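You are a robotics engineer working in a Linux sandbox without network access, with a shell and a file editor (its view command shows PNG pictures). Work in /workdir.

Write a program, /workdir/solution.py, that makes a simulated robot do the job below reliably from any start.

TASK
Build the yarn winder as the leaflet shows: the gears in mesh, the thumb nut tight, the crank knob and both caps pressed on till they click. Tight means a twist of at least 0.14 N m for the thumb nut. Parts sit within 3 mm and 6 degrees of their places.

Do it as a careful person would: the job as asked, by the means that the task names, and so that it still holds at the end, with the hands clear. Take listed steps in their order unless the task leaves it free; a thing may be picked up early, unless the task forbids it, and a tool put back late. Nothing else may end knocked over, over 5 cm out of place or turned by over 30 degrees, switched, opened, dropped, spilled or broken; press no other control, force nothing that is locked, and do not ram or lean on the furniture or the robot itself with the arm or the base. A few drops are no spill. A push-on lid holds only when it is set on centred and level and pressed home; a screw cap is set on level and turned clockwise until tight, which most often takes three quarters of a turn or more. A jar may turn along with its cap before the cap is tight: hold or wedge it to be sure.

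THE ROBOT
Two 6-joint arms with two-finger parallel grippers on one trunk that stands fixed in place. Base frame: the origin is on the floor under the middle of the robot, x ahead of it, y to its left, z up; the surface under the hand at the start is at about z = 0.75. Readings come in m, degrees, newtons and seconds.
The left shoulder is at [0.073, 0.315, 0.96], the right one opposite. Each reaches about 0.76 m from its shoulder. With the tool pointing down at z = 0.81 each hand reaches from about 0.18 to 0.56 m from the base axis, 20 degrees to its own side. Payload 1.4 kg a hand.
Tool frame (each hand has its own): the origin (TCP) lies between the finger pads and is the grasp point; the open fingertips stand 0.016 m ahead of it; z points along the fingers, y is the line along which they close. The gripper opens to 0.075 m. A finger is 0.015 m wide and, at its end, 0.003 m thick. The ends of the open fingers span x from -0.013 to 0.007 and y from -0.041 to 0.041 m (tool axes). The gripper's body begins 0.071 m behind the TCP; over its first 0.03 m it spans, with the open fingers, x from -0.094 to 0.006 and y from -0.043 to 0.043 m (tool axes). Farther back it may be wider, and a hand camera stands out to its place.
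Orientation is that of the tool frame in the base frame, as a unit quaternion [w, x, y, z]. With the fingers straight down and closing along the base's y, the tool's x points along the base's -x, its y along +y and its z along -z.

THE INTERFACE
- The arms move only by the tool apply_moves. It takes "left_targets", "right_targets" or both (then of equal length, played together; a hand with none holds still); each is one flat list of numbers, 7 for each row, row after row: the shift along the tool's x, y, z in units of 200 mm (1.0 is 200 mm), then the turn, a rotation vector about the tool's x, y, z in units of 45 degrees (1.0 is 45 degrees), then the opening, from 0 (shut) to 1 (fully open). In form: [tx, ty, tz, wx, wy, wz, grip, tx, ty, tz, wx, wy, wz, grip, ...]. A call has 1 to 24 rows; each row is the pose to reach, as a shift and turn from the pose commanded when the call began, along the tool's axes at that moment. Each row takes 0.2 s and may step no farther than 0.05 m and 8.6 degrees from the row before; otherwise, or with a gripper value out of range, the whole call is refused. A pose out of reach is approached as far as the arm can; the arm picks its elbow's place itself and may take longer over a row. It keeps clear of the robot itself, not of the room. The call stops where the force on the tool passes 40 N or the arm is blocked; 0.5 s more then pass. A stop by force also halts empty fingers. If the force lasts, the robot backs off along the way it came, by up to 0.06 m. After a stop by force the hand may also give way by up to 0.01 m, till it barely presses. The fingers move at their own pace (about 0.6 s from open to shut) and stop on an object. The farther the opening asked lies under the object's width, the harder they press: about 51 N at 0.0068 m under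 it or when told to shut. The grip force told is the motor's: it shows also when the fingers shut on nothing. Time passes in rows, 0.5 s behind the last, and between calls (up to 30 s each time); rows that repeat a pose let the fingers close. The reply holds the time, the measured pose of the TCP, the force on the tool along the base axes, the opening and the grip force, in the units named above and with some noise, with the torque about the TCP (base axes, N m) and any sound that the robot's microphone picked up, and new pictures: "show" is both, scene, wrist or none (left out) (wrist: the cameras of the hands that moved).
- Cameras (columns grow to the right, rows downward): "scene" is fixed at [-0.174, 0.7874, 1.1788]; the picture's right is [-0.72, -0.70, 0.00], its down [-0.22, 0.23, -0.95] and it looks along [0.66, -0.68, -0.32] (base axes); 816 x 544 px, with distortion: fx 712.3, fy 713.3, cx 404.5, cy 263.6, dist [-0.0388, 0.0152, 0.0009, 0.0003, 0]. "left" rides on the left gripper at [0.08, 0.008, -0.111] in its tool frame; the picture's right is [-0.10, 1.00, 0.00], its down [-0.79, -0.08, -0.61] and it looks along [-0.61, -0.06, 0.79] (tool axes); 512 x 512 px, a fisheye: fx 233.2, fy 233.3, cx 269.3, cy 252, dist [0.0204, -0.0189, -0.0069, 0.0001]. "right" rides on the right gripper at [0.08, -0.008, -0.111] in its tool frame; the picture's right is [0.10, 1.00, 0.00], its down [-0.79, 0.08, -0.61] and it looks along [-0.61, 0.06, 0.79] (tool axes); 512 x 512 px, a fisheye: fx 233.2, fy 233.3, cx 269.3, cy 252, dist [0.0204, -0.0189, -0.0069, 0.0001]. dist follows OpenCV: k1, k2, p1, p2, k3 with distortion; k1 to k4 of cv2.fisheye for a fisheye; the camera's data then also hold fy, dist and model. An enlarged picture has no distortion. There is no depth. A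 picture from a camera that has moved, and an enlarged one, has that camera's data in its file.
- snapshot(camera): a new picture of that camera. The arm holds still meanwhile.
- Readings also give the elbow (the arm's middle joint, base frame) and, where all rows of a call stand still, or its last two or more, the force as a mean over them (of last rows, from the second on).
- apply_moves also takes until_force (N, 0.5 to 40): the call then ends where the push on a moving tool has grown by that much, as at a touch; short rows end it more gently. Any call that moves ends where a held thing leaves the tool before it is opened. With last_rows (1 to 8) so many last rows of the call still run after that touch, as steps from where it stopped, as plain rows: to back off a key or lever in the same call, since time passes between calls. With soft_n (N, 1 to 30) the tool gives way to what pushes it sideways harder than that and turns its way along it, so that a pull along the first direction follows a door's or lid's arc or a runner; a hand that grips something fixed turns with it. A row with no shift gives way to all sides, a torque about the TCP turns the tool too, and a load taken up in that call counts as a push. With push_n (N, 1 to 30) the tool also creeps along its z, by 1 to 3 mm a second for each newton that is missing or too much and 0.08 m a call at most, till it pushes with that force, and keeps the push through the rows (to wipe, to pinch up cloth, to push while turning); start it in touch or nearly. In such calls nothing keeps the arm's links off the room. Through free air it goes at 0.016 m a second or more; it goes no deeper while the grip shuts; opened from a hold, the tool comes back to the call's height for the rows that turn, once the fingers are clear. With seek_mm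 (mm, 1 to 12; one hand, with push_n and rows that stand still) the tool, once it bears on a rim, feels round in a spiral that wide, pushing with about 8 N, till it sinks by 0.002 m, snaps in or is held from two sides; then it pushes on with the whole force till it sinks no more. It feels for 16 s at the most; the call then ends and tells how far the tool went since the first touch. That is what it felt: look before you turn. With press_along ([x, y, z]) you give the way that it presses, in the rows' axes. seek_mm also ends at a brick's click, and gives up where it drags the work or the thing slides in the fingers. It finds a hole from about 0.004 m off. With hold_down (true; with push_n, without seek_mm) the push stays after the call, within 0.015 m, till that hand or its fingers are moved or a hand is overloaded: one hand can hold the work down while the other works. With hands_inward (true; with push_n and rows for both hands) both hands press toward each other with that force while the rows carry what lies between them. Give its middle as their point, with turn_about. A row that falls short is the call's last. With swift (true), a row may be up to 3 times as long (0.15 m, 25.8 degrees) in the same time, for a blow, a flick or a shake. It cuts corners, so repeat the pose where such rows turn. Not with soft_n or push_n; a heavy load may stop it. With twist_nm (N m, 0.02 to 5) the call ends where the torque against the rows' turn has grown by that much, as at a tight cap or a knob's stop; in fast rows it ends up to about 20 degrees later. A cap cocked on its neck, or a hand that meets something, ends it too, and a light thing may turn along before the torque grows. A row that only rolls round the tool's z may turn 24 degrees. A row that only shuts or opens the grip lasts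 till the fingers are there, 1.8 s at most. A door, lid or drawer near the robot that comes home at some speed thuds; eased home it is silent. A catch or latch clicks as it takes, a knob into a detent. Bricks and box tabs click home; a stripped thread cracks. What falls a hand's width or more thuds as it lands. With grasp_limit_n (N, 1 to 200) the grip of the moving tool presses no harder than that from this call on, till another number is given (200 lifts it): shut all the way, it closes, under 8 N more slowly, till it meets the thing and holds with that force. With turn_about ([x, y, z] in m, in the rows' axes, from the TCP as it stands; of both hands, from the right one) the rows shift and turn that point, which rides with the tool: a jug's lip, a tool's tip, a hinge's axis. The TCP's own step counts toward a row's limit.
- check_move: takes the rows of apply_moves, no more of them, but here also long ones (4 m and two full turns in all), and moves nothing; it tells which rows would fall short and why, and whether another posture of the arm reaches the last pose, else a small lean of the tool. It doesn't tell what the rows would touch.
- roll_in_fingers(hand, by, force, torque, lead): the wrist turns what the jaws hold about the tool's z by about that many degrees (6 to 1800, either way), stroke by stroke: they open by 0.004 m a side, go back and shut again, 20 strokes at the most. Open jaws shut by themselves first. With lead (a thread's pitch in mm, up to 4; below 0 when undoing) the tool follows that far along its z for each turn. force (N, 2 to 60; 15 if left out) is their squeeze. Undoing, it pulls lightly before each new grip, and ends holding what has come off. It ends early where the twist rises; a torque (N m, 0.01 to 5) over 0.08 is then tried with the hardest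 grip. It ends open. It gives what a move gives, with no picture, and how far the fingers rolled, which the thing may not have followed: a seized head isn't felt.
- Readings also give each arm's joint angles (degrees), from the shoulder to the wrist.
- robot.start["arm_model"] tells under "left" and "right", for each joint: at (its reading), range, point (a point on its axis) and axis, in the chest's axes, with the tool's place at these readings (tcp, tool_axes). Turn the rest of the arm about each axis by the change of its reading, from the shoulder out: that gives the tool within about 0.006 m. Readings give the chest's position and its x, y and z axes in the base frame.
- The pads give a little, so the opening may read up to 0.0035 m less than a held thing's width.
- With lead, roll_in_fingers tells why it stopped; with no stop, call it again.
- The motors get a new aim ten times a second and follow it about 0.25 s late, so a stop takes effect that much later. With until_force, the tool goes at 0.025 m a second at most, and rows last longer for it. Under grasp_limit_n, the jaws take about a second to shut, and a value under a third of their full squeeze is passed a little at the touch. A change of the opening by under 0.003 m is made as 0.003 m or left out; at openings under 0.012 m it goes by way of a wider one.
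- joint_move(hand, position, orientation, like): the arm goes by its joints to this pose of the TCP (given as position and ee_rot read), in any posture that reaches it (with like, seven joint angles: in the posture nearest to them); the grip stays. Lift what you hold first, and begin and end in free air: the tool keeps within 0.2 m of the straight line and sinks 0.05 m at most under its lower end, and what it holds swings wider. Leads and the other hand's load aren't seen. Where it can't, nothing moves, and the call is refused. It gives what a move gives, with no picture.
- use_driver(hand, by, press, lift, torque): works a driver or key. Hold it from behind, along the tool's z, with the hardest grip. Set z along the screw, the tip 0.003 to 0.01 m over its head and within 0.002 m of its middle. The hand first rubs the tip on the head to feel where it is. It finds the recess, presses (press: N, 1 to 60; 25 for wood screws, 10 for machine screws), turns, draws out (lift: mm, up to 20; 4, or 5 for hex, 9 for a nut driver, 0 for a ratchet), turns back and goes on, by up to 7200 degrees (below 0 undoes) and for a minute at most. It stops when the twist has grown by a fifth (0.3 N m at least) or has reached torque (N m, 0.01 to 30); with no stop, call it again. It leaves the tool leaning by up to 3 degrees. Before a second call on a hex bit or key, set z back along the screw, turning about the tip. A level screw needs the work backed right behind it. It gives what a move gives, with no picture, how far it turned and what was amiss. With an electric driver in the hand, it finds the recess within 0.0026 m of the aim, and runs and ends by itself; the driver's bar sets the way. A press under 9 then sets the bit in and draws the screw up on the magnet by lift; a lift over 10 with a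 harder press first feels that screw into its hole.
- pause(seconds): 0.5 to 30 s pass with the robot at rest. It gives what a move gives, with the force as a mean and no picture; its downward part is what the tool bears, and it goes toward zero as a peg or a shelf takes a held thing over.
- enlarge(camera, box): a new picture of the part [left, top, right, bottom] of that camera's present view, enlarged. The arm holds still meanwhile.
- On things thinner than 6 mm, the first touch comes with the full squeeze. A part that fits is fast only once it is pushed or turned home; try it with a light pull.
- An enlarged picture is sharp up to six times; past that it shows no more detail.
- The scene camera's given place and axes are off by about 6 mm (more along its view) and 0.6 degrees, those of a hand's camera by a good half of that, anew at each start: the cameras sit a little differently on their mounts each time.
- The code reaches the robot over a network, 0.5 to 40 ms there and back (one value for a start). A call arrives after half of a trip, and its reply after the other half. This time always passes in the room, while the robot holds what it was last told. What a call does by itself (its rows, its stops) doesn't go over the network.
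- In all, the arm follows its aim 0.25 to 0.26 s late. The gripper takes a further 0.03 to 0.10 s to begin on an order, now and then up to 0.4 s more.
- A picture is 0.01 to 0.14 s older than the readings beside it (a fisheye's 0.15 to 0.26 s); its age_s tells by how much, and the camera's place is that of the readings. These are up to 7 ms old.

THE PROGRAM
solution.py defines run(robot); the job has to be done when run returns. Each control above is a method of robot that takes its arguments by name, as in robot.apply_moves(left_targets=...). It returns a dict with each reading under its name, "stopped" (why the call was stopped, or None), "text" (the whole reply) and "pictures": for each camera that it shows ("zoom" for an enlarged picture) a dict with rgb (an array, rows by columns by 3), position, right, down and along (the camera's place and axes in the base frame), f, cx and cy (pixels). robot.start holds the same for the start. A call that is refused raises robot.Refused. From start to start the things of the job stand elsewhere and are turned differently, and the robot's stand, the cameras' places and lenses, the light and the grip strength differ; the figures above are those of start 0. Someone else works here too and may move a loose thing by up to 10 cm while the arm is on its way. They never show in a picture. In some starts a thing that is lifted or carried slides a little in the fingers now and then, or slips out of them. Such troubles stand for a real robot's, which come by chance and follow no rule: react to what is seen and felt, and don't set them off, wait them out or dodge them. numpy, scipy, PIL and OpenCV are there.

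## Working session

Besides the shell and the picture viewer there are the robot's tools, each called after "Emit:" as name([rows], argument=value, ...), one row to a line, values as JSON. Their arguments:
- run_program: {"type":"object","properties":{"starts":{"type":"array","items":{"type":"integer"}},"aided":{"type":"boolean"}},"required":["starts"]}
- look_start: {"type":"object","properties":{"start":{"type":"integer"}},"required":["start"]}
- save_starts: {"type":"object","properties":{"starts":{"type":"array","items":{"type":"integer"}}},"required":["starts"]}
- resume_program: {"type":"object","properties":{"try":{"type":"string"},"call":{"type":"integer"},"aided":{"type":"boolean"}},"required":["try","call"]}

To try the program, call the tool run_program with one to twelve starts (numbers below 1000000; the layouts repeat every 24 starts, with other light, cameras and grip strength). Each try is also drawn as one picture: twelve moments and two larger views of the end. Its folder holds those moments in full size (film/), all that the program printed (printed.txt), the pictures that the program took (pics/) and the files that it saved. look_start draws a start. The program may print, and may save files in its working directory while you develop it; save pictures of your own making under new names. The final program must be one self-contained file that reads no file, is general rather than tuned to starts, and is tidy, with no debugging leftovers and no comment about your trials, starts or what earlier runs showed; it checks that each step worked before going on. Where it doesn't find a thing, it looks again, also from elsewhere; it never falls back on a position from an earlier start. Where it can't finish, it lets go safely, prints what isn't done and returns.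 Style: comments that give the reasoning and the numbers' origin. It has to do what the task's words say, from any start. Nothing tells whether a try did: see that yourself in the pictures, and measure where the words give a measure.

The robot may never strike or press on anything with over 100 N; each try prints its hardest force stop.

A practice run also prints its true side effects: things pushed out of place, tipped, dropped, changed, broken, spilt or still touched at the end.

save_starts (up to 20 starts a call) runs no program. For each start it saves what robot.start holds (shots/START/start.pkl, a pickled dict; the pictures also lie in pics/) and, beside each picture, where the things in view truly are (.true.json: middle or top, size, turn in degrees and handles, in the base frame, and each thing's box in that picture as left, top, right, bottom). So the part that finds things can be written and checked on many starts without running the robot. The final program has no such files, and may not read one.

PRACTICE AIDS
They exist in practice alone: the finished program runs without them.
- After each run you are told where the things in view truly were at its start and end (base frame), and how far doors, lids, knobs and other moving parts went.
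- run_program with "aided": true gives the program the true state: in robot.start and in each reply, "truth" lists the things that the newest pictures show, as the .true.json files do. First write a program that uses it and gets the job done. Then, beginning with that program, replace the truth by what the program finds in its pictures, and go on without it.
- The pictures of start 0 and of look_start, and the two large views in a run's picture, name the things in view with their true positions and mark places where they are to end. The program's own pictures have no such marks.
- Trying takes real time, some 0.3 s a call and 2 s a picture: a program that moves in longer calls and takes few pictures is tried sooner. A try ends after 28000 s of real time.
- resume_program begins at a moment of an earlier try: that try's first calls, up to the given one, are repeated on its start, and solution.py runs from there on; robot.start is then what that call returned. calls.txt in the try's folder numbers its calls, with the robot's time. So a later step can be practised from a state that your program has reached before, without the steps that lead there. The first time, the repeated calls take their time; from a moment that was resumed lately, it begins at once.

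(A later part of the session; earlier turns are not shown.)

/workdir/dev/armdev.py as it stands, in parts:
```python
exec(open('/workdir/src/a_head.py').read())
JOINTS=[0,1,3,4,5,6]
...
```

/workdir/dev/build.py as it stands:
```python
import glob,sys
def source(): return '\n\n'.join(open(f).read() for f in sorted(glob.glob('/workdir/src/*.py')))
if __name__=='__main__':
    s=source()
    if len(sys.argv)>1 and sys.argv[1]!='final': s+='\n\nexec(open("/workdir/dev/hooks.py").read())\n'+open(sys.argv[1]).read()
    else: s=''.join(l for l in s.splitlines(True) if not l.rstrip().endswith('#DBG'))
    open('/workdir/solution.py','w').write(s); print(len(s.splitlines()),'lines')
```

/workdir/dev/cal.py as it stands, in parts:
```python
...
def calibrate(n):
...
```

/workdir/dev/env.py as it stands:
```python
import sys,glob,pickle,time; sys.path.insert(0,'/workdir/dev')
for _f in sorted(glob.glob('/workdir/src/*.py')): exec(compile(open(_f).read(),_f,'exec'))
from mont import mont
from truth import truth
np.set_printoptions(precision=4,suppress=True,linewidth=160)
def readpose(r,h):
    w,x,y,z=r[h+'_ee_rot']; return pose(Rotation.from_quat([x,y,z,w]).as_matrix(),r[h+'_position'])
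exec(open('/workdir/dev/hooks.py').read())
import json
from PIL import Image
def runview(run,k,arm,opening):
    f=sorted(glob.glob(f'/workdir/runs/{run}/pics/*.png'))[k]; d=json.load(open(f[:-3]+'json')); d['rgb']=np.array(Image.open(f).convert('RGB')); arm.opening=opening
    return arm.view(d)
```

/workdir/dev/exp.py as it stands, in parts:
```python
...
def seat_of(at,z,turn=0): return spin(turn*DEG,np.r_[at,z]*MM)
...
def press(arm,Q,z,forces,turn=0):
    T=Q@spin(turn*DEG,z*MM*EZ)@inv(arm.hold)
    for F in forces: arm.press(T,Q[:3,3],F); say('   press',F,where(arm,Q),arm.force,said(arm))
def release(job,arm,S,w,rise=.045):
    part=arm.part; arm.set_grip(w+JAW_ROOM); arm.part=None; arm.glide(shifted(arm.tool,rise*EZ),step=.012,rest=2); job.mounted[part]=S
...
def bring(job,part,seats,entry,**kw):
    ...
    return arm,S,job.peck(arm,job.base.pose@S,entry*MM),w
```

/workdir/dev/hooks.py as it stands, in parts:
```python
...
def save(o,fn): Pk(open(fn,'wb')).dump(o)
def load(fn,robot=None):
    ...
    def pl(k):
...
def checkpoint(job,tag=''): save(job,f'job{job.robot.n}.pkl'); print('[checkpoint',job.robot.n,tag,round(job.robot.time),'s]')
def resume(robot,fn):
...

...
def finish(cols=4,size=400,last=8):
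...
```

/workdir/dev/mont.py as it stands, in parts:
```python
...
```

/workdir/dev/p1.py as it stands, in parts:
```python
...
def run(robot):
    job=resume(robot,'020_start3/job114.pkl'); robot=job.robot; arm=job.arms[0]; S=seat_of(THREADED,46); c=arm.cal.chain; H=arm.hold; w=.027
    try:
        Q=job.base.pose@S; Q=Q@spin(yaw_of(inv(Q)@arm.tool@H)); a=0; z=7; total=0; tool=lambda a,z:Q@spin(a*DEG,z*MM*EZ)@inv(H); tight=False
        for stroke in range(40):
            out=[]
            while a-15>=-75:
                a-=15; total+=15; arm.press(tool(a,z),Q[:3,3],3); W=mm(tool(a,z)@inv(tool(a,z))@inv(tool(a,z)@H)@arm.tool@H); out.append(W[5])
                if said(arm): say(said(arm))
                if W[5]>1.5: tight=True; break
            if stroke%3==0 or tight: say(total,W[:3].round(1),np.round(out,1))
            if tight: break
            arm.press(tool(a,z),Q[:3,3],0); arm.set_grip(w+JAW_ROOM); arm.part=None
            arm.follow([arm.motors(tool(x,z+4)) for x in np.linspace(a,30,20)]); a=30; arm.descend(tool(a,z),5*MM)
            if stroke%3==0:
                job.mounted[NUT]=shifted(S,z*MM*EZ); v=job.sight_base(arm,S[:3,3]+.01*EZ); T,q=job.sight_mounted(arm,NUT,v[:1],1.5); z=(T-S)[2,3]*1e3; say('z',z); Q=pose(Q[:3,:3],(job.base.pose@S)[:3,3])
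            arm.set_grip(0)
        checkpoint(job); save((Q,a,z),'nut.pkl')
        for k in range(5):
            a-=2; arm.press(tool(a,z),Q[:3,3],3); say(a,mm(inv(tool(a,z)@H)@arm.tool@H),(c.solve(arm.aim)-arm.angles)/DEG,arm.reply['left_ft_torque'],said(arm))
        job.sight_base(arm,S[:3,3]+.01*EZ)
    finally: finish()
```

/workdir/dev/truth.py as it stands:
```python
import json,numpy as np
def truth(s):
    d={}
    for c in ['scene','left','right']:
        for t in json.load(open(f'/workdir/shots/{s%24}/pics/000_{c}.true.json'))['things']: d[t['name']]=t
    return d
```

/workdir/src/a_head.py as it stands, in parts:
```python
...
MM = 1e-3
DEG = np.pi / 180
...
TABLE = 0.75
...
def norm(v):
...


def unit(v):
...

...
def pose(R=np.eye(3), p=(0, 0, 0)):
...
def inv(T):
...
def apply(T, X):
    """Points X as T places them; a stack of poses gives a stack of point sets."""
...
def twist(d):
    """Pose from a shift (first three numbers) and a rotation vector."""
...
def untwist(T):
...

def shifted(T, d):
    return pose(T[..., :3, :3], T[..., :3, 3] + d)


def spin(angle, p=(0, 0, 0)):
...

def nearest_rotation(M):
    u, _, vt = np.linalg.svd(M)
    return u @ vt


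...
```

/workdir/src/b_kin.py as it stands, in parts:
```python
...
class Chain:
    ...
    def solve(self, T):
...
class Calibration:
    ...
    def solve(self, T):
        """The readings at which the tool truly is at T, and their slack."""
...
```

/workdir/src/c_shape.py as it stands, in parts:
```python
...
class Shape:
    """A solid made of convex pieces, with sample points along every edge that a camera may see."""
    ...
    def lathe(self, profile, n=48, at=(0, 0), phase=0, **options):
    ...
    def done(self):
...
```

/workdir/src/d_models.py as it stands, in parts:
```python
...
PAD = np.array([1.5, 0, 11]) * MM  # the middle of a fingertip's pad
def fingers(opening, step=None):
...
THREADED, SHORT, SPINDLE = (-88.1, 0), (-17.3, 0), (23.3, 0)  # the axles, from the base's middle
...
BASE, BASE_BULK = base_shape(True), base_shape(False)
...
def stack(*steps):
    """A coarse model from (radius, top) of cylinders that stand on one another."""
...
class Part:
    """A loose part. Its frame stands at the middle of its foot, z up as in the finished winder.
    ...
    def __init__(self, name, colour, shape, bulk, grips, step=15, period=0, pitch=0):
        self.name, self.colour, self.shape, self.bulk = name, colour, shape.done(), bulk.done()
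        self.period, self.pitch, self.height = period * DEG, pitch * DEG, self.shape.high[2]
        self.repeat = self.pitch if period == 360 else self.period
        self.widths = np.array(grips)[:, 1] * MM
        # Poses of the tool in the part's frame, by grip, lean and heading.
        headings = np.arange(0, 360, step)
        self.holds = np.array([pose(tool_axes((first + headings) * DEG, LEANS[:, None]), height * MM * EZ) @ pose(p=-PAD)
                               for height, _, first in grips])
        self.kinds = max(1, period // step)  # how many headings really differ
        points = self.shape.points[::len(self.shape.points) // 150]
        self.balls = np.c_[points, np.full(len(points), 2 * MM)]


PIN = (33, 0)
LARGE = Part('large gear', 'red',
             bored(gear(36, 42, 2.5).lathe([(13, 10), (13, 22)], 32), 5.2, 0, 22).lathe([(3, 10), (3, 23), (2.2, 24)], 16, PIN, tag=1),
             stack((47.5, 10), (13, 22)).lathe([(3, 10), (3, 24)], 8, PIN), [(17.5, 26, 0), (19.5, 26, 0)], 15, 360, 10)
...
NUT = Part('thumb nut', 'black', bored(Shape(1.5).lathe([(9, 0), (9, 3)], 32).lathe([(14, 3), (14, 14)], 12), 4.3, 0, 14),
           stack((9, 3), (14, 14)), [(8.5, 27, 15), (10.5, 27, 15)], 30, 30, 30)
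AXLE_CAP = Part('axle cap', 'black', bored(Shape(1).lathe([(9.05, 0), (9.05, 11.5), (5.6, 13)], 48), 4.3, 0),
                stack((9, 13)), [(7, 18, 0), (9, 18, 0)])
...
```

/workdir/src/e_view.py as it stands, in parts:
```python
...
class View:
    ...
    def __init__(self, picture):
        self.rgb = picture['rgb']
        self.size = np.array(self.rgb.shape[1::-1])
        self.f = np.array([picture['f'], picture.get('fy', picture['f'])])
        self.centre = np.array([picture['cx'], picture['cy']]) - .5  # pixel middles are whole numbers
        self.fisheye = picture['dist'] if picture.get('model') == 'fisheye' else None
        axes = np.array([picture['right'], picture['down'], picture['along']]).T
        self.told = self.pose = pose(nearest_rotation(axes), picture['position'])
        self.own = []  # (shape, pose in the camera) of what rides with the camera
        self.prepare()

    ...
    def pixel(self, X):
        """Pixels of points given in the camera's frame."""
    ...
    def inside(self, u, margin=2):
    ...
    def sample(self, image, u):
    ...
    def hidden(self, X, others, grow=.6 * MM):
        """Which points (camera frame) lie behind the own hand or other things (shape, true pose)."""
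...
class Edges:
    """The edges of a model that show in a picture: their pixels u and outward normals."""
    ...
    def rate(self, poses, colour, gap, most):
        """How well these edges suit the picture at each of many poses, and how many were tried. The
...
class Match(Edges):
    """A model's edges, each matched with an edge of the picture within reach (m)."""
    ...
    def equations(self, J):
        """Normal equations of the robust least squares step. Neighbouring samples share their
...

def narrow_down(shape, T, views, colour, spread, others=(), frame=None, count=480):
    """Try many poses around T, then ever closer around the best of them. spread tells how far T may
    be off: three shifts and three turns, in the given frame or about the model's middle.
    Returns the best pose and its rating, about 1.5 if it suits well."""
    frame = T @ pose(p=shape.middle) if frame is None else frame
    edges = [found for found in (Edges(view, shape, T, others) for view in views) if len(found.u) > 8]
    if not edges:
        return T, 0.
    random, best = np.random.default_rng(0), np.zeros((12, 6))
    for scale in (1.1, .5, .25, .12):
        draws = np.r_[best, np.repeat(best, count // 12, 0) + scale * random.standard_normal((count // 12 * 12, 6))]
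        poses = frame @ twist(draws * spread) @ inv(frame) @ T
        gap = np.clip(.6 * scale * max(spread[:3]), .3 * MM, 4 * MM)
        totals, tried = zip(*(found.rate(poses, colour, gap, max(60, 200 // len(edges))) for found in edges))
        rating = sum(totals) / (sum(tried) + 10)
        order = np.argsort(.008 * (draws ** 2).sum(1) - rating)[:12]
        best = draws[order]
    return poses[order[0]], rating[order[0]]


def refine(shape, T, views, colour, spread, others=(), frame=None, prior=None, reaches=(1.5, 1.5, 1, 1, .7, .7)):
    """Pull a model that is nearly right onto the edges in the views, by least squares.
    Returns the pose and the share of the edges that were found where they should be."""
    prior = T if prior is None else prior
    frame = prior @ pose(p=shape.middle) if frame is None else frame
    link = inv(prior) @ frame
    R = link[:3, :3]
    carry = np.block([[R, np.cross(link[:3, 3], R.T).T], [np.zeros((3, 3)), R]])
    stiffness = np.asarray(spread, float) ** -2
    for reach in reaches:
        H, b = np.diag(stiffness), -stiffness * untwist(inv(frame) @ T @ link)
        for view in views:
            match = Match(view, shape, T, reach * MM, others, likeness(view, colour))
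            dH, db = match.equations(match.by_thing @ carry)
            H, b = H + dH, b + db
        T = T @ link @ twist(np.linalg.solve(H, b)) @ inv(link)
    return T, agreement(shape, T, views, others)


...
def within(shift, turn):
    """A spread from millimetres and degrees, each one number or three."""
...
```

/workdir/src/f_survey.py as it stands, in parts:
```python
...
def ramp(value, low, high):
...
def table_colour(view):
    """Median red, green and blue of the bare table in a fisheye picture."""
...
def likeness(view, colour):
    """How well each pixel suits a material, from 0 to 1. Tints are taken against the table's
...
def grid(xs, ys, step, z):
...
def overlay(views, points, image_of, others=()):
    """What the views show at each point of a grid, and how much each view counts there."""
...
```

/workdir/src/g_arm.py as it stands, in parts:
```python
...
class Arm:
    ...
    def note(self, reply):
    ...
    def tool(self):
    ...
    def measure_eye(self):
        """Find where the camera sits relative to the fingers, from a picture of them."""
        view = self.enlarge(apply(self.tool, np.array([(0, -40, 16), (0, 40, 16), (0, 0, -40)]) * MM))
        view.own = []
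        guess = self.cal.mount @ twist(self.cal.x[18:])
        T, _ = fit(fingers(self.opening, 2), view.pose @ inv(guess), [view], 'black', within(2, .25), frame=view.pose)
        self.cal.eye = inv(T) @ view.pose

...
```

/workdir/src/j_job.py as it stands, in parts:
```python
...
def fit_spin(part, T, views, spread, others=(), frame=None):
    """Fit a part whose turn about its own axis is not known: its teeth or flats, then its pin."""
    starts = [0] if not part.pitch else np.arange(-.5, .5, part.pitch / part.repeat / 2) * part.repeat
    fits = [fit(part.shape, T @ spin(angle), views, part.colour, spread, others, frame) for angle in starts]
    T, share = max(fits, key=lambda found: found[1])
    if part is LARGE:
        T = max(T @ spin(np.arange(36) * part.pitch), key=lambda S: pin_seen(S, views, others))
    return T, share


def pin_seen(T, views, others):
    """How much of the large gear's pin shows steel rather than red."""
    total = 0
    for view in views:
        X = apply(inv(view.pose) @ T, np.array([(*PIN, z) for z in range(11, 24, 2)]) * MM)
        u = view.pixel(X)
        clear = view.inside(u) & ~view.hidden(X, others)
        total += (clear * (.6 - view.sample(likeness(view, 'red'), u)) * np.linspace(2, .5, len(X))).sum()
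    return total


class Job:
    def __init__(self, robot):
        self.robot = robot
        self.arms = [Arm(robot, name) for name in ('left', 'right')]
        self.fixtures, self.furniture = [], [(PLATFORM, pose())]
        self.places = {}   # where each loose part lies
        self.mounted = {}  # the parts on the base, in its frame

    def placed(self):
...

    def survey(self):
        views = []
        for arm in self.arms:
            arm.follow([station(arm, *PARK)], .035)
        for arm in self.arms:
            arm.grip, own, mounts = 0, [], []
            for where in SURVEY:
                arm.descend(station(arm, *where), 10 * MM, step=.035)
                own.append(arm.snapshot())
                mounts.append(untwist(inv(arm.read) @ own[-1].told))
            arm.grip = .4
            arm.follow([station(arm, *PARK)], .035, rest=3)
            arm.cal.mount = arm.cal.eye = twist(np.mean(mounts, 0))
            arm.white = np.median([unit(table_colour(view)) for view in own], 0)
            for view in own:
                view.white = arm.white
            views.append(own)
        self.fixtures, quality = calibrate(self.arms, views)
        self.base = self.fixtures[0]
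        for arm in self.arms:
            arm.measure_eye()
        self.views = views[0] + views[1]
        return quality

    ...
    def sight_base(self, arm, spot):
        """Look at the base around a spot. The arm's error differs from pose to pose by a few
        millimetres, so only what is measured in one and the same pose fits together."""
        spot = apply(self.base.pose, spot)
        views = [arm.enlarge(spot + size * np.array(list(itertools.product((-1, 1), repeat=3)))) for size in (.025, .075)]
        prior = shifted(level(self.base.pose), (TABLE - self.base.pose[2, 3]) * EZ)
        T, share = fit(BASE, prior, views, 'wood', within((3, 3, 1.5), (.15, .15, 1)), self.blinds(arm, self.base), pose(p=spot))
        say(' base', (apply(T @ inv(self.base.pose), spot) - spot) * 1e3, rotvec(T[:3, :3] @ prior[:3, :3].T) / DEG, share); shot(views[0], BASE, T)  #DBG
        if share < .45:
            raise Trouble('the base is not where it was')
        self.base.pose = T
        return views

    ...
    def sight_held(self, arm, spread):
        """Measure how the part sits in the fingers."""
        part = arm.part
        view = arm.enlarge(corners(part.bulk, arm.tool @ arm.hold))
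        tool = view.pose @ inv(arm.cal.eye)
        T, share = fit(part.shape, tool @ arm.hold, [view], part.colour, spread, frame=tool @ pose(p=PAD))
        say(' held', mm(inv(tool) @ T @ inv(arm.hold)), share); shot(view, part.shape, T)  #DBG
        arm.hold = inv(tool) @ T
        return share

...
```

View /workdir/m0.png

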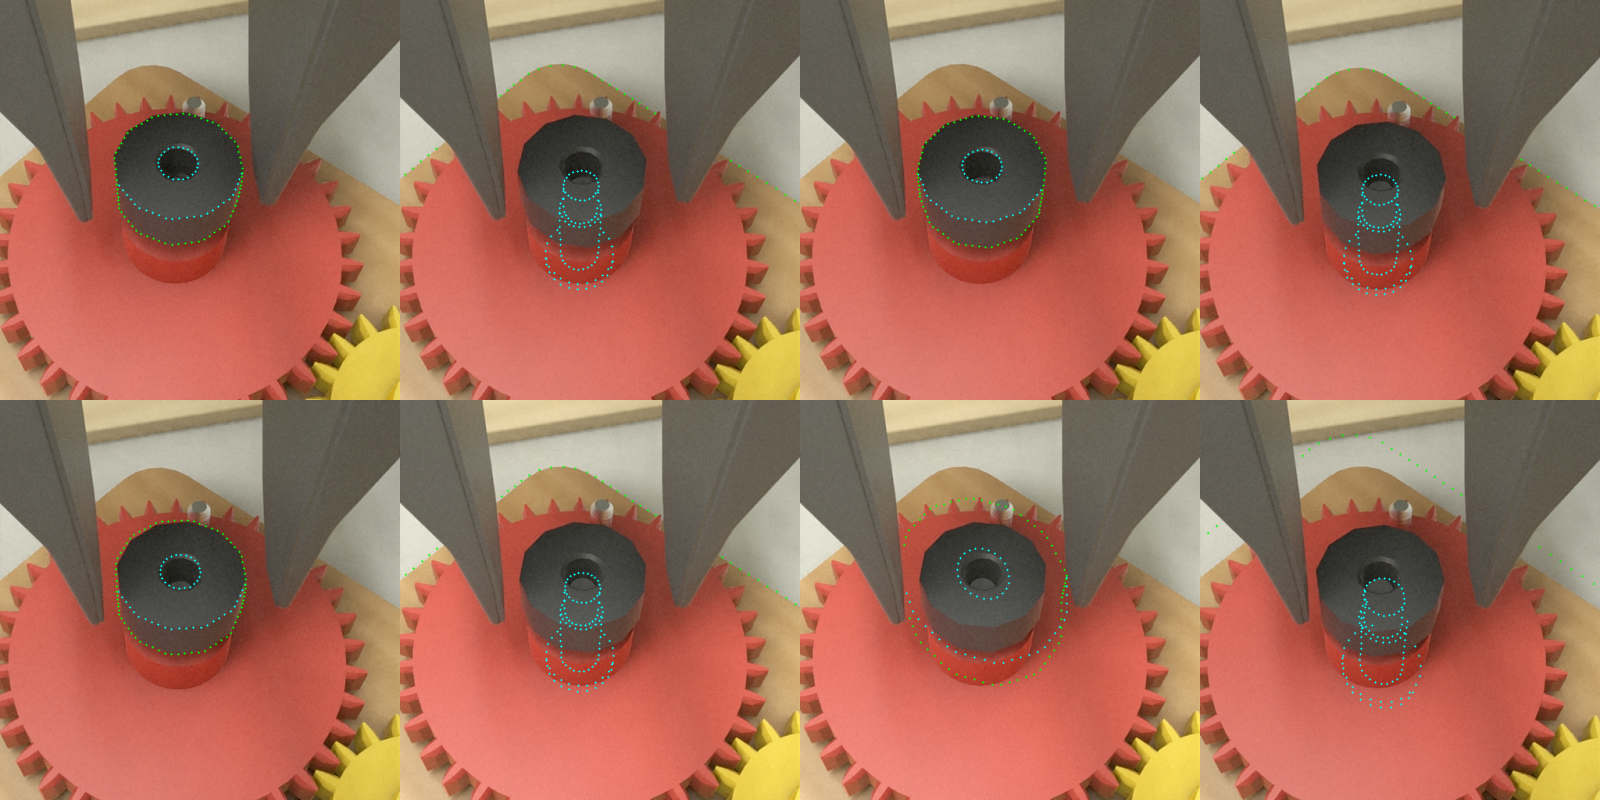

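```bash
cd /workdir && export OMP_NUM_THREADS=1 && python3 - <<'E'
s=open('src/a_head.py').read()
s=s.replace('''def nearest_rotation(M):
    u, _, vt = np.linalg.svd(M)
    return u @ vt
''','''def rigid(T):
    """The pose cleaned of rounding errors, which grow quickly when poses are chained."""
    u, _, vt = np.linalg.svd(T[:3, :3])
    return pose(u @ vt, T[:3, 3])
''')
open('src/a_head.py','w').write(s)
s=open('src/e_view.py').read()
s=s.replace("pose(nearest_rotation(axes), picture['position'])","rigid(pose(axes, picture['position']))").replace("return poses[order[0]], rating","return rigid(poses[order[0]]), rating").replace("T = T @ link @ twist(np.linalg.solve(H, b)) @ inv(link)","T = rigid(T @ link @ twist(np.linalg.solve(H, b)) @ inv(link))")
open('src/e_view.py','w').write(s)
s=open('dev/p1.py').read()
s=s.replace("out=[]","out=[]; trim=np.zeros(3); p0=(arm.tool@H)[:3,3]").replace("arm.press(tool(a,z),Q[:3,3],3); W=","arm.press(shifted(tool(a,z),trim),Q[:3,3],3); e=((arm.tool@H)[:3,3]-p0)*[1,1,0]; trim-=.6*e; W=").replace("out.append(W[5])","out.append(W[5]); ee=ee+[e[:2]*1e3] if len(out)>1 else [e[:2]*1e3]").replace("np.round(out,1))","np.round(out,1),np.round(ee,1).ravel())").replace("arm.press(tool(a,z),Q[:3,3],0)","arm.press(shifted(tool(a,z),trim),Q[:3,3],0)").replace("stroke%3==0","stroke%6==0")
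s=s.replace("            out=[];","            if stroke==16: checkpoint(job); save((Q,a,z,total,H),'nut16.pkl')\n            out=[];")
open('dev/p1.py','w').write(s)
E
grep -n nearest_rotation src/*.py dev/hooks.py dev/env.py; python3 dev/build.py dev/p1.py
```

```text
1280 lines
```

Emit:
resume_program(try="020_start3", call=114)

```text
start 3: the program ran to its end; ended at 636 s after 259 calls; force stops 0; side effects: winder nut is still touched; picture: runs/022_start3/film.png
truly, at the start (base frame, m): yarn winder base middle [0.506, -0.036, 0.827], turned -53.0 degrees; large gear middle [0.567, 0.285, 0.77], turned -90.0 degrees; medium gear middle [0.493, 0.164, 0.767], turned -87.0 degrees; small gear middle [0.427, 0.173, 0.779], turned 89.0 degrees; yarn plate middle [0.439, -0.412, 0.766], turned 43.0 degrees; winding cone middle [0.592, -0.26, 0.8], turned -36.0 degrees; tall yarn guide middle [0.602, -0.326, 0.814], turned -90.0 degrees; short yarn guide middle [0.602, -0.386, 0.794], turned -90.0 degrees; thumb nut middle [0.419, 0.336, 0.765], turned 3.0 degrees; axle cap middle [0.439, 0.284, 0.764], turned -9.0 degrees; crank knob middle [0.393, 0.286, 0.768], turned 40.0 degrees; cone cap middle [0.55, -0.323, 0.764], turned -158.0 degrees; cone board middle [0.507, -0.316, 0.762], turned -90.0 degrees; gear board middle [0.505, 0.245, 0.754], turned -90.0 degrees
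truly, at the end (base frame, m): yarn winder base middle [0.507, -0.036, 0.827], turned -54.0 degrees; large gear middle [0.455, 0.035, 0.787], turned 67.0 degrees; medium gear middle [0.497, -0.022, 0.784], turned 82.0 degrees; small gear middle [0.521, -0.055, 0.796], turned 64.0 degrees; yarn plate middle [0.439, -0.412, 0.766], turned 43.0 degrees; winding cone middle [0.592, -0.26, 0.8], turned -36.0 degrees; tall yarn guide middle [0.602, -0.326, 0.814], turned -90.0 degrees; short yarn guide middle [0.602, -0.386, 0.794], turned -90.0 degrees; thumb nut middle [0.455, 0.035, 0.805], turned 35.0 degrees; axle cap middle [0.439, 0.284, 0.764], turned -9.0 degrees; crank knob middle [0.394, 0.285, 0.768], turned -24.0 degrees; cone cap middle [0.55, -0.323, 0.764], turned -158.0 degrees; gear board middle [0.505, 0.245, 0.754], turned -90.0 degrees; yarn winder leaflet middle [0.766, -0.096, 0.883], turned -88.0 degrees; cone board middle [0.507, -0.316, 0.762], turned -90.0 degrees
75 [-1.4  0.2 -0.6] [0.6 0.7 0.7 0.7 0.6] [-0.2 -0.2 -0.3  0.2 -0.6 -0.1 -1.2  0.  -1.   0.3]
 base [ 1.34 -0.13 -0.53] [ 0.   -0.01 -0.16] 0.82
 mounted thumb nut [  0.06   0.06  -0.82  -0.03  -0.03 -13.83] 0.78
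z 6.18
705 [-3.   0.6 -1. ] [0.4 0.5 0.6 0.4 0.6 0.4 0.8] [-0.9  0.4 -1.1  0.4 -2.   0.2 -2.1  0.9 -2.1  1.5 -2.6  1.5 -2.5  2.4]
 base [1.07 0.69 0.08] [-0.   -0.01 -0.35] 0.84
 mounted thumb nut [  0.16  -0.02  -1.85  -0.03  -0.01 -12.7 ] 0.83
z 4.34
1335 [-3.1  0.2  0.3] [0.5 0.4 0.2 0.5 0.4 0.6 0.6] [-0.8  0.4 -1.2  0.8 -1.8  0.6 -2.4  0.5 -2.7  1.  -2.5  1.9 -2.6  2. ]
 base [0.94 0.19 0.28] [ 0.   -0.01 -0.21] 0.83
 mounted thumb nut [  0.16  -0.09  -2.07  -0.02  -0.01 -13.01] 0.84
z 2.27
[checkpoint 310  537 s]
1965 [-3.8  0.5 -0.9] [0.6 0.7 0.6 0.7 0.6 0.6 0.7] [-0.8  0.3 -1.8  0.5 -2.2  0.8 -2.6  1.1 -2.9  1.3 -2.6  2.4 -2.2  3. ]
 base [-0.02  0.28 -0.16] [-0.   -0.01 -0.06] 0.82
 mounted thumb nut [  0.16  -0.12  -2.07  -0.01  -0.   -12.95] 0.84
z 0.2
2160 [-2.5  0.2  0.8] [0.4 0.5 0.7 0.8 1.2 2. ] [-0.6  1.  -1.1  0.4 -1.9 -0.3 -2.1  0.2 -2.2  0.9 -2.2  1.1]
[checkpoint 366  631 s]
-62 [-2.71 -0.54  0.8   0.12  0.68  2.31] [-0.09  1.09  0.31 -1.34  0.26  2.23] [0.13, 0.06, 0.27] 
-64 [-2.85 -1.02  0.42 -0.24  0.34  2.25] [-0.15  2.09 -1.7   0.04  0.54  2.11] [0.02, -0.03, 0.19] 
-66 [-2.56 -0.8   0.73 -0.23  0.61  2.4 ] [-0.2   1.23  0.   -1.1   0.51  2.21] [0.01, -0.08, 0.31] 
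-68 [-2.67 -1.04  0.64 -0.14  0.66  3.83] [-0.26  1.35 -0.26 -1.03  0.38  3.58] [0.04, -0.06, 0.54] 
-70 [-2.41 -1.13  0.75 -0.06  0.46  4.9 ] [-0.31  1.86 -1.2  -0.41  0.26  4.6 ] [-0.02, 0.03, 0.63] 
 base [-1.86 -0.39 -0.3 ] [-0.    0.   -0.65] 0.86
```

```bash
cd /workdir && export OMP_NUM_THREADS=1
cat > dev/p1.py <<'E'
exec(open('/workdir/dev/exp.py').read())
def run(robot):
    job=resume(robot,'022_start3/job366.pkl'); robot=job.robot; arm=job.arms[0]
    try:
        Q,a,z=load('/workdir/runs/022_start3/nut.pkl'); arm.press(arm.tool,Q[:3,3],0); arm.part=NUT; release(job,arm,seat_of(THREADED,46),.027)
        arm,S,Q,w=bring(job,AXLE_CAP,[seat_of(SHORT,42)],8.1); checkpoint(job); press(arm,Q,2,[3,6,10,14,18,22,26,30,0]); job.sight_held(arm,within(1.5,3)); release(job,arm,S,w); checkpoint(job)
    finally: finish()
E
python3 dev/build.py dev/p1.py
```

```text
1263 lines
```

Emit:
resume_program(try="022_start3", call=366)

```text
start 3: the program ran to its end; ended at 682 s after 33 calls; force stops 0; side effects: none; picture: runs/023_start3/film.png
truly, at the start (base frame, m): yarn winder base middle [0.506, -0.036, 0.827], turned -53.0 degrees; large gear middle [0.567, 0.285, 0.77], turned -90.0 degrees; medium gear middle [0.493, 0.164, 0.767], turned -87.0 degrees; small gear middle [0.427, 0.173, 0.779], turned 89.0 degrees; yarn plate middle [0.439, -0.412, 0.766], turned 43.0 degrees; winding cone middle [0.592, -0.26, 0.8], turned -36.0 degrees; tall yarn guide middle [0.602, -0.326, 0.814], turned -90.0 degrees; short yarn guide middle [0.602, -0.386, 0.794], turned -90.0 degrees; thumb nut middle [0.419, 0.336, 0.765], turned 3.0 degrees; axle cap middle [0.439, 0.284, 0.764], turned -9.0 degrees; crank knob middle [0.393, 0.286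, 0.768], turned 40.0 degrees; cone cap middle [0.55, -0.323, 0.764], turned -158.0 degrees; cone board middle [0.507, -0.316, 0.762], turned -90.0 degrees; gear board middle [0.505, 0.245, 0.754], turned -90.0 degrees
truly, at the end (base frame, m): yarn winder base middle [0.507, -0.036, 0.827], turned -54.0 degrees; large gear middle [0.455, 0.035, 0.787], turned 67.0 degrees; medium gear middle [0.497, -0.022, 0.784], turned 82.0 degrees; small gear middle [0.521, -0.055, 0.796], turned 64.0 degrees; yarn plate middle [0.439, -0.412, 0.766], turned 43.0 degrees; winding cone middle [0.592, -0.26, 0.8], turned -36.0 degrees; tall yarn guide middle [0.602, -0.326, 0.814], turned -90.0 degrees; short yarn guide middle [0.602, -0.386, 0.794], turned -90.0 degrees; thumb nut middle [0.455, 0.035, 0.805], turned 41.0 degrees; axle cap middle [0.497, -0.022, 0.8], turned 68.0 degrees; crank knob middle [0.394, 0.285, 0.768], turned -24.0 degrees; cone cap middle [0.55, -0.323, 0.764], turned -158.0 degrees; yarn winder leaflet middle [0.766, -0.096, 0.883], turned -88.0 degrees; gear board middle [0.505, 0.245, 0.754], turned -90.0 degrees; cone board middle [0.507, -0.316, 0.762], turned -90.0 degrees
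 base [-2.12  0.94  0.53] [ 0.05 -0.   -0.03] 0.91
 mounted thumb nut [-0.14  0.24 -1.04 -0.03  0.01  2.29] 0.74
plan axle cap ('left', np.int64(1), np.float64(-10.0), np.float64(1.2367921395761965), np.float64(1.6719544973157234))
 lies [-0.55  0.55 -0.69  0.01  0.08 -0.  ] 0.88
 gripped [1.   0.02 0.04] 16.8 18.0
 held [-0.83 -0.23 -0.21 -0.01  0.2  -0.05] 0.78
 held [-0.12 -0.02  0.03 -0.01  0.06 -0.  ] 0.79
 base [ 1.86 -0.54 -0.24] [ 0.01 -0.    0.06] 0.83
   peck along/side/z [-2.22  1.06 -7.46] 
[checkpoint 385  662 s]
   press 3 [ 1.26  1.47 -1.85  0.28 -0.51  0.5 ] [ 1.6 -0.5  1.9] 
   press 6 [ 1.4   2.07 -2.44  0.32 -0.66  0.34] [ 0.2 -0.6  2.5] 
   press 10 [ 1.8   2.78 -3.83  0.74 -0.87  0.39] [0.8 0.  9.4] 
   press 14 [ 2.77  3.58 -4.92  0.89 -0.81  0.38] [ 1.  -0.7 11.7] 
   press 18 [ 2.69  4.29 -6.12  1.19 -0.97  0.19] [-1.   0.4 15.8] 
   press 22 [ 2.8   4.69 -6.9   1.09 -1.17  0.21] [-1.6  0.  19.1] 
   press 26 [  3.06   6.72 -10.28   1.71  -1.22   0.24] [-1.6  0.8 22.1] heard: snap
   press 30 [  3.9    7.42 -12.76   1.81  -1.27   0.23] [-0.8  0.7 26.1] 
   press 0 [ 1.03  1.2  -2.26  0.33 -0.4   0.5 ] [-1.6  1.  -2.8] 
 held [-0.09 -0.03  0.33  0.08  0.59  0.01] 0.76
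 base [-0.3  -0.14  0.2 ] [ 0.   -0.01 -0.06] 0.85
 mounted axle cap [-0.01 -0.01 -1.86 -0.    0.    0.  ] 0.54
[checkpoint 399  682 s]
```

```bash
cd /workdir
ls runs/023_start3
```

```text
calls.txt
film
film.png
job385.pkl
job399.pkl
ov
pics
printed.txt
solution.py
```

View /workdir/m0.png

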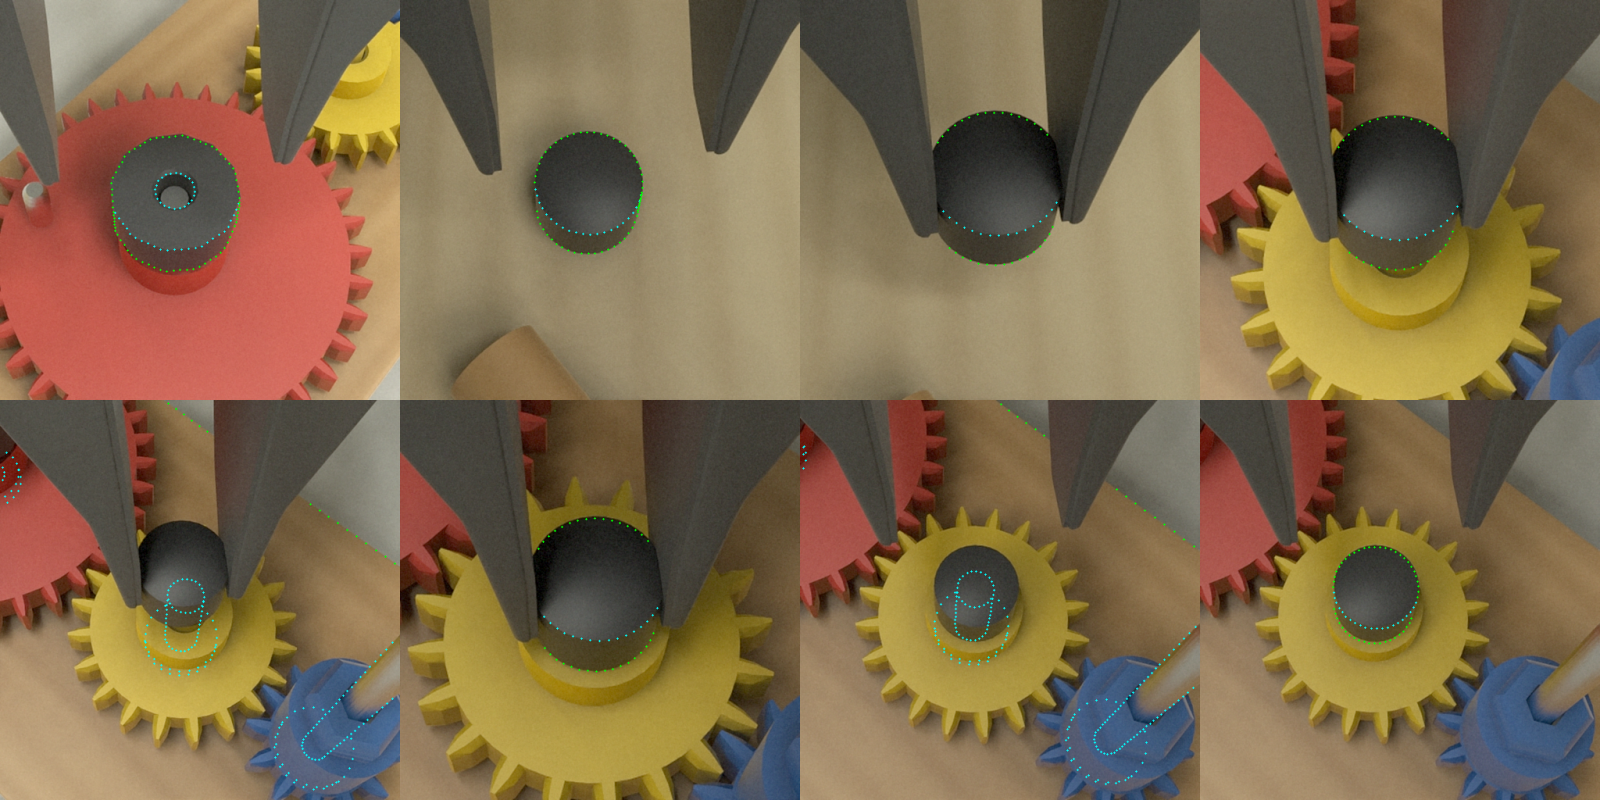

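```bash
cd /workdir && export OMP_NUM_THREADS=1 && python3 - <<'E'
s=open('src/e_view.py').read()
a=s.index("def narrow_down(")
s=s[:a]+'''class Model:
    """Shapes that move as one. Each member is (shape, its pose in the model, colour, what hides it
    within the model)."""

    def __init__(self, shape, colour, members=()):
        self.members, self.middle = [(shape, pose(), colour, []), *members], shape.middle

    def shown(self, T, views, others):
        """Each member in each view: view, shape, its pose in the model, colour, what may hide it."""
        return [(view, shape, local, colour, [*others, *((bulk, T @ S) for bulk, S in blinds)])
                for view in views for shape, local, colour, blinds in self.members]

    def narrow_down(self, T, views, spread, others=(), frame=None):
        """Try many poses around T, then ever closer around the best of them. spread tells how far T
        may be off: three shifts and three turns, in the given frame or about the model's middle.
        Returns the best pose and its rating, about 1.5 if it suits well."""
        frame = T @ pose(p=self.middle) if frame is None else frame
        edges = [(Edges(view, shape, T @ local, blinds), local, colour)
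                 for view, shape, local, colour, blinds in self.shown(T, views, others)]
        edges = [entry for entry in edges if len(entry[0].u) > 8]
        if not edges:
            return T, 0.
        random, best = np.random.default_rng(0), np.zeros((12, 6))
        for scale in (1.1, .5, .25, .12):
            draws = np.r_[best, np.repeat(best, 40, 0) + scale * random.standard_normal((480, 6))]
            poses = frame @ twist(draws * spread) @ inv(frame) @ T
            gap = np.clip(.6 * scale * max(spread[:3]), .3 * MM, 4 * MM)
            totals, tried = zip(*(found.rate(poses @ local, colour, gap, max(50, 200 // len(edges)))
                                  for found, local, colour in edges))
            rating = sum(totals) / (sum(tried) + 10)
            order = np.argsort(.008 * (draws ** 2).sum(1) - rating)[:12]
            best = draws[order]
        return rigid(poses[order[0]]), rating[order[0]]

    def refine(self, T, views, spread, others=(), frame=None, prior=None):
        """Pull a pose that is nearly right onto the edges in the views, by least squares."""
        prior = T if prior is None else prior
        frame = prior @ pose(p=self.middle) if frame is None else frame
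        link, stiffness = inv(prior) @ frame, spread ** -2
        for reach in np.array([1.5, 1.5, 1, 1, .7]) * MM:
            H, b = np.diag(stiffness), -stiffness * untwist(inv(frame) @ T @ link)
            for view, shape, local, colour, blinds in self.shown(T, views, others):
                match = Match(view, shape, T @ local, reach, blinds, likeness(view, colour))
                dH, db = match.equations(match.by_thing @ adjoint(inv(local) @ link))
                H, b = H + dH, b + db
            T = rigid(T @ link @ twist(np.linalg.solve(H, b)) @ inv(link))
        return T

    def agreement(self, T, views, others=()):
        """The share of the visible edges that lie on an edge in the pictures."""
        found, expected = 0, 3
        for view, shape, local, _, blinds in self.shown(T, views, others):
            match = Match(view, shape, T @ local, 1 * MM, blinds)
            close = np.exp(-.5 * (match.offset / np.maximum(.7, .25 * MM * match.scale)) ** 2)
            found += (match.expected * close * ramp(match.contrast, .012, .04)).sum()
            expected += match.expected.sum()
        return found / expected

    def fit(self, T, views, spread, others=(), frame=None):
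        """The pose near T that suits the views best, and its agreement with them."""
        close = self.narrow_down(T, views, spread, others, frame)[0]
        T = self.refine(close, views, spread, others, frame, T)
        return T, self.agreement(T, views, others)


def within(shift, turn):
    """A spread from millimetres and degrees, each one number or three."""
    return np.r_[np.ones(3) * shift * MM, np.ones(3) * turn * DEG]
'''
open('src/e_view.py','w').write(s)
s=open('src/a_head.py').read()
s=s.replace('''def shifted(''','''def adjoint(T):
    """Turns a small twist in the frame T into the same twist in the frame that T is given in."""
    R = T[:3, :3]
    return np.block([[R, np.cross(T[:3, 3], R.T).T], [np.zeros((3, 3)), R]])


def shifted(''')
open('src/a_head.py','w').write(s)
s=open('src/g_arm.py').read()
s=s.replace("""T, _ = fit(fingers(self.opening, 2), view.pose @ inv(guess), [view], 'black', within(2, .25), frame=view.pose)""","""T, _ = Model(fingers(self.opening, 2), 'black').fit(view.pose @ inv(guess), [view], within(2, .25), frame=view.pose)""")
open('src/g_arm.py','w').write(s)
s=open('src/d_models.py').read()
s=s.replace("        self.period, self.pitch,","        self.model = Model(self.shape, colour)\n        self.period, self.pitch,")
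s=s.replace("PIN = (33, 0)\n","PIN = (33, 0)\nPIN_SHAPE = Shape(1).lathe([(3, 10), (3, 23), (2.2, 24)], 16, PIN, tag=1).done()\n")
open('src/d_models.py','w').write(s)
s=open('src/j_job.py').read()
s=s.replace("fit(part.shape, T @ spin(angle), views, part.colour, spread, others, frame)","part.model.fit(T @ spin(angle), views, spread, others, frame)")
s=s.replace("fit(part.shape, tool @ arm.hold, [view], part.colour, spread, frame=tool @ pose(p=PAD))","part.model.fit(tool @ arm.hold, [view], spread, frame=tool @ pose(p=PAD))")
a=s.index("def pin_seen"); b=s.index("class Job")
s=s[:a]+'''def pin_seen(T, views, others):
    """Evidence for the large gear's pin: its edges, and steel where the red disc would show."""
    total = 0
    for view in views:
        edges = Edges(view, PIN_SHAPE, T, [*others, (HUB, T)])
        if len(edges.u) > 4:
            total += edges.rate(T[None], 'red', .4 * MM, 60)[0][0] / 30
        local, points = inv(view.pose) @ T, np.array([(*PIN, z) for z in range(11, 24)]) * MM
        eye = inv(local)[:3, 3]
        on_disc = norm((eye + (points - eye) * (eye[2] - 10 * MM) / (eye[2] - points[:, 2:]))[:, :2]) < 41 * MM
        X = apply(local, points)
        clear = on_disc & view.inside(view.pixel(X)) & ~view.hidden(X, [*others, (HUB, T)])
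        total += (clear * (.8 - view.sample(likeness(view, 'red'), view.pixel(X)))).sum() / 5
    return total


'''+s[b:]
s=s.replace("""        T, share = fit(BASE, prior, views, 'wood', within((3, 3, 1.5), (.15, .15, 1)), self.blinds(arm, self.base), pose(p=spot))""","""        held = [(arm.part.bulk, arm.tool @ arm.hold)] if arm.part else []
        others = held + [(part.bulk, T) for part, T in self.places.items()]
        T, share = self.assembly().fit(prior, views, within((3, 3, 1.5), (.15, .15, 1)), others, pose(p=spot))""")
s=s.replace('''    def survey(self):''','''    def assembly(self):
        """A model of the base with all that is on it."""
        def others(part):
            return [(other.bulk, T) for other, T in self.mounted.items() if other is not part]
        return Model(BASE, 'wood', others(None), [(part.shape, T, part.colour, others(part)) for part, T in self.mounted.items()])

    def survey(self):''')
open('src/j_job.py','w').write(s)
s=open('src/e_view.py').read()
s=s.replace("""    def __init__(self, shape, colour, members=()):
        self.members, self.middle = [(shape, pose(), colour, []), *members], shape.middle""","""    def __init__(self, shape, colour, blinds=(), members=()):
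        self.members, self.middle = [(shape, pose(), colour, blinds), *members], shape.middle""")
open('src/e_view.py','w').write(s)
s=open('src/d_models.py').read()
s=s.replace("LARGE = Part(","HUB = stack((13, 22)).done()\nLARGE = Part(")
open('src/d_models.py','w').write(s)
E
git init -q . 2>/dev/null; mv src/e_view.py src/c_view.py; mv src/c_shape.py src/c1_shape.py; mv src/c_view.py src/c2_view.py; ls src
cat > dev/t.py <<'E'
exec(open('/workdir/dev/env.py').read())
O=load('runs/018_start3/orbit.pkl'); job=load('runs/018_start3/job38.pkl')
(c,yaw,tilt),views=O[LARGE.name]; T=job.places[LARGE]
for v in views:
    T2,q=LARGE.model.fit(T,[v],within(2.5,(1,1,3))); sc=np.array([pin_seen(T2@spin(k*10*DEG),[v],[]) for k in range(36)]); print(round(q,2),sc.argmax(),sc[0].round(2),sc[2:-1].max().round(2))
for r in ('018_start3','018_start23'):
    job=load(f'runs/{r}/job38.pkl'); T=job.places[LARGE]; vs=sorted(job.views,key=lambda v:norm((v.pose-T)[:3,3]))[:5]; t0=time.time()
    T2,q=LARGE.model.fit(T,vs,within(2.5,(1,1,3))); sc=np.array([pin_seen(T2@spin(k*10*DEG),vs,[]) for k in range(36)]); print(round(q,2),sc.argmax(),sc[0].round(2),sc[2:-1].max().round(2),time.time()-t0)
E
python3 dev/t.py
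```

```text
a_head.py
b_kin.py
c1_shape.py
c2_view.py
d_models.py
f_survey.py
g_arm.py
h_plan.py
j_job.py
0.86 26 1.15 1.39
0.76 17 0.26 1.2
0.94 0 2.4 1.35
0.85 0 2.94 0.32
0.88 0 1.26 0.12
0.89 0 2.36 0.67
0.83 0 10.49 2.34 0.718259334564209
0.8 0 11.68 1.33 0.7115523815155029
```

```bash
cd /workdir && export OMP_NUM_THREADS=1 && cat dev/cal.py | head -20; cat > dev/mksv.py <<'E'
exec(open('/workdir/dev/env.py').read())
class Dummy:
    def __init__(s,start): s.start=start
for n in list(range(12))+[17]:
    f=glob.glob(f'runs/00[67]_start{n}/log.pkl')[0]; start,log,fing=pickle.load(open(f,'rb'))[:3]
    job=Job(Dummy(start)); views=[]
    for arm in job.arms:
        own=[];mounts=[]
        for h,r,pic in log:
            if h==arm.name: arm.note(r); own.append(arm.view(pic)); mounts.append(untwist(inv(arm.read)@own[-1].told))
        arm.cal.mount=arm.cal.eye=twist(np.mean(mounts,0)); arm.white=np.median([unit(table_colour(v)) for v in own],0)
        for v in own: v.white=arm.white
        views.append(own)
    job.fixtures,q=calibrate(job.arms,views); job.base=job.fixtures[0]; job.views=views[0]+views[1]; job.robot=None
    for arm in job.arms: arm.robot=None; arm.reply=None; arm.cal.eye=arm.cal.mount@twist(arm.cal.x[18:])
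    print(n,round(q,2),end='; ',flush=True); save(job,f'dev/sv{n}.pkl')
E
python3 dev/mksv.py; python3 - <<'E'
import sys; sys.path.insert(0,'dev')
from truth import truth
import numpy as np
for n in range(24):
    d=truth(n); b=d['cone board']; a=np.radians(b['yaw']); R=np.array([[np.cos(a),np.sin(a)],[-np.sin(a),np.cos(a)]])
    print(n,[(R@(np.array(d[k]['centre'][:2])-b['centre'][:2])*1e3).round().tolist()+[d[k]['yaw']-b['yaw']] for k in('tall yarn guide','short yarn guide')],d.get('yarn winder leaflet',{}).get('centre'),end=' | ')
E
```

```text
exec(open('/workdir/dev/env.py').read())

def load(n):
    s,log,fing=pickle.load(open(sorted(glob.glob(f'runs/00[67]_start{n}/log.pkl'))[-1],'rb'))
    cals={};shots={}
    for h in('left','right'):
        L=[l for l in log if l['hand']==h]; V=[View(l['pic']) for l in L]
        d=np.mean([untwist(inv(readpose(l['r'],h))@v.told) for l,v in zip(L,V)],0)
        cals[h]=Calibration(Chain(s,h),twist(d))
        for l,v in zip(L,V):
            v.own=[(sh,inv(cals[h].eye)@T) for sh,T in hand_shapes(l['r'][h+'_opening'])]; v.white=table_colour(v)
        shots[h]=[(cals[h],[v]) for v in V]
    return s,cals,shots,fing
def calibrate(n):
    s,cals,shots,fing=load(n); d=truth(n); F={}; t0=time.time()
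    for h,side in(('left',1),('right',-1)):
        V=[v[0] for c,v in shots[h]]
        B,sb=find_slab(V,'beech',(.29,.11),.02,np.arange(0,180,3)*DEG); Bo,so=find_slab(V,'board',(.2,.25),.008,np.arange(0,180,3)*DEG,side)
        F[h]=[Fixture(BASE,B,'wood'),Fixture(BOARD,Bo,'wood')]
        q=adjust(shots[h],F[h],np.array([25,18,12,8,5,3])*MM)
0 [[10.0, 95.0, 0.0], [70.0, 95.0, 0.0]] None | 1 [[10.0, 94.0, 0.0], [70.0, 95.0, 0.0]] None | 2 [[11.0, 95.0, 0.0], [70.0, 95.0, 0.0]] [0.662, -0.018, 0.883] | 3 [[10.0, 95.0, 0.0], [70.0, 95.0, 0.0]] None | 4 [[9.0, 96.0, 0.0], [69.0, 96.0, 0.0]] None | 5 [[11.0, 95.0, 0.0], [70.0, 94.0, 0.0]] None | 6 [[10.0, 95.0, 0.0], [70.0, 95.0, 0.0]] None | 7 [[11.0, 95.0, 0.0], [70.0, 95.0, 0.0]] None | 8 [[11.0, 94.0, 0.0], [70.0, 94.0, 0.0]] None | 9 [[9.0, 95.0, 0.0], [69.0, 95.0, 0.0]] [0.725, 0.103, 0.883] | 10 [[10.0, 95.0, 0.0], [70.0, 95.0, 0.0]] None | 11 [[9.0, 95.0, 0.0], [69.0, 96.0, 0.0]] [0.614, 0.146, 0.883] | 12 [[10.0, 94.0, 0.0], [70.0, 95.0, 0.0]] [0.66, 0.209, 0.883] | 13 [[10.0, 95.0, 0.0], [70.0, 95.0, 0.0]] None | 14 [[11.0, 94.0, 0.0], [71.0, 94.0, 0.0]] None | 15 [[9.0, 95.0, 0.0], [69.0, 96.0, 0.0]] [0.725, 0.195, 0.883] | 16 [[9.0, 95.0, 0.0], [69.0, 95.0, 0.0]] None | 17 [[11.0, 94.0, 0.0], [71.0, 94.0, 0.0]] None | 18 [[10.0, 95.0, 0.0], [70.0, 95.0, 0.0]] None | 19 [[10.0, 95.0, 0.0], [69.0, 96.0, 0.0]] None | 20 [[9.0, 95.0, 0.0], [69.0, 95.0, 0.0]] [0.677, 0.213, 0.883] | 21 [[11.0, 94.0, 0.0], [70.0, 94.0, 0.0]] [0.685, 0.103, 0.883] | 22 [[11.0, 95.0, 0.0], [71.0, 95.0, 0.0]] None | 23 [[10.0, 96.0, 0.0], [70.0, 95.0, 0.0]] None | 
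numpy/_core/fromnumeric.py:3860: RuntimeWarning: Mean of empty slice.
  return _methods._mean(a, axis=axis, dtype=dtype,
numpy/_core/_methods.py:144: RuntimeWarning: invalid value encountered in scalar divide
  ret = ret.dtype.type(ret / rcount)
Traceback (most recent call last):
  File "/workdir/dev/mksv.py", line 11, in <module>
    arm.cal.mount=arm.cal.eye=twist(np.mean(mounts,0)); arm.white=np.median([unit(table_colour(v)) for v in own],0)
                              ~~~~~^^^^^^^^^^^^^^^^^^^
  File "/workdir/src/a_head.py", line 68, in twist
    return pose(rot(d[..., 3:]), d[..., :3])
                    ~^^^^^^^^^
IndexError: too many indices for array: array is 0-dimensional, but 1 were indexed
```

```bash
cd /workdir && export OMP_NUM_THREADS=1 && sed -i "s/for h,r,pic in log:/for h,r,pic in [(l['hand'],l['r'],l['pic']) for l in log]:/" dev/mksv.py && python3 dev/mksv.py && cat > dev/t.py <<'E'
exec(open('/workdir/dev/env.py').read())
ims=[]
for n in (0,17,4,11):
    job=load(f'dev/sv{n}.pkl'); P=grid((.2,.8),(-.6,.6),2*MM,TABLE+.016)
    v,w=overlay(job.views,P,lambda v:(v.rgb*np.float32(v.white.mean()/v.white)/np.percentile(v.rgb.mean(2),85)).astype(np.float32))
    im=((v*w[...,None]**2).sum(0)/((w**2).sum(0)[...,None]+1e-6)*210).clip(0,255).astype(np.uint8); ims.append(im[::-1,::-1])
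Image.fromarray(np.vstack([np.hstack(ims[:2]),np.hstack(ims[2:])])).resize((1680,840)).save('m0.png')
E
python3 dev/t.py
```

```text
0 0.86; 1 0.91; 2 0.87; 3 0.92; 4 0.93; 5 0.87; 6 0.86; 7 0.89; 8 0.91; 9 0.89; 10 0.89; 11 0.87; 17 0.92; 
```

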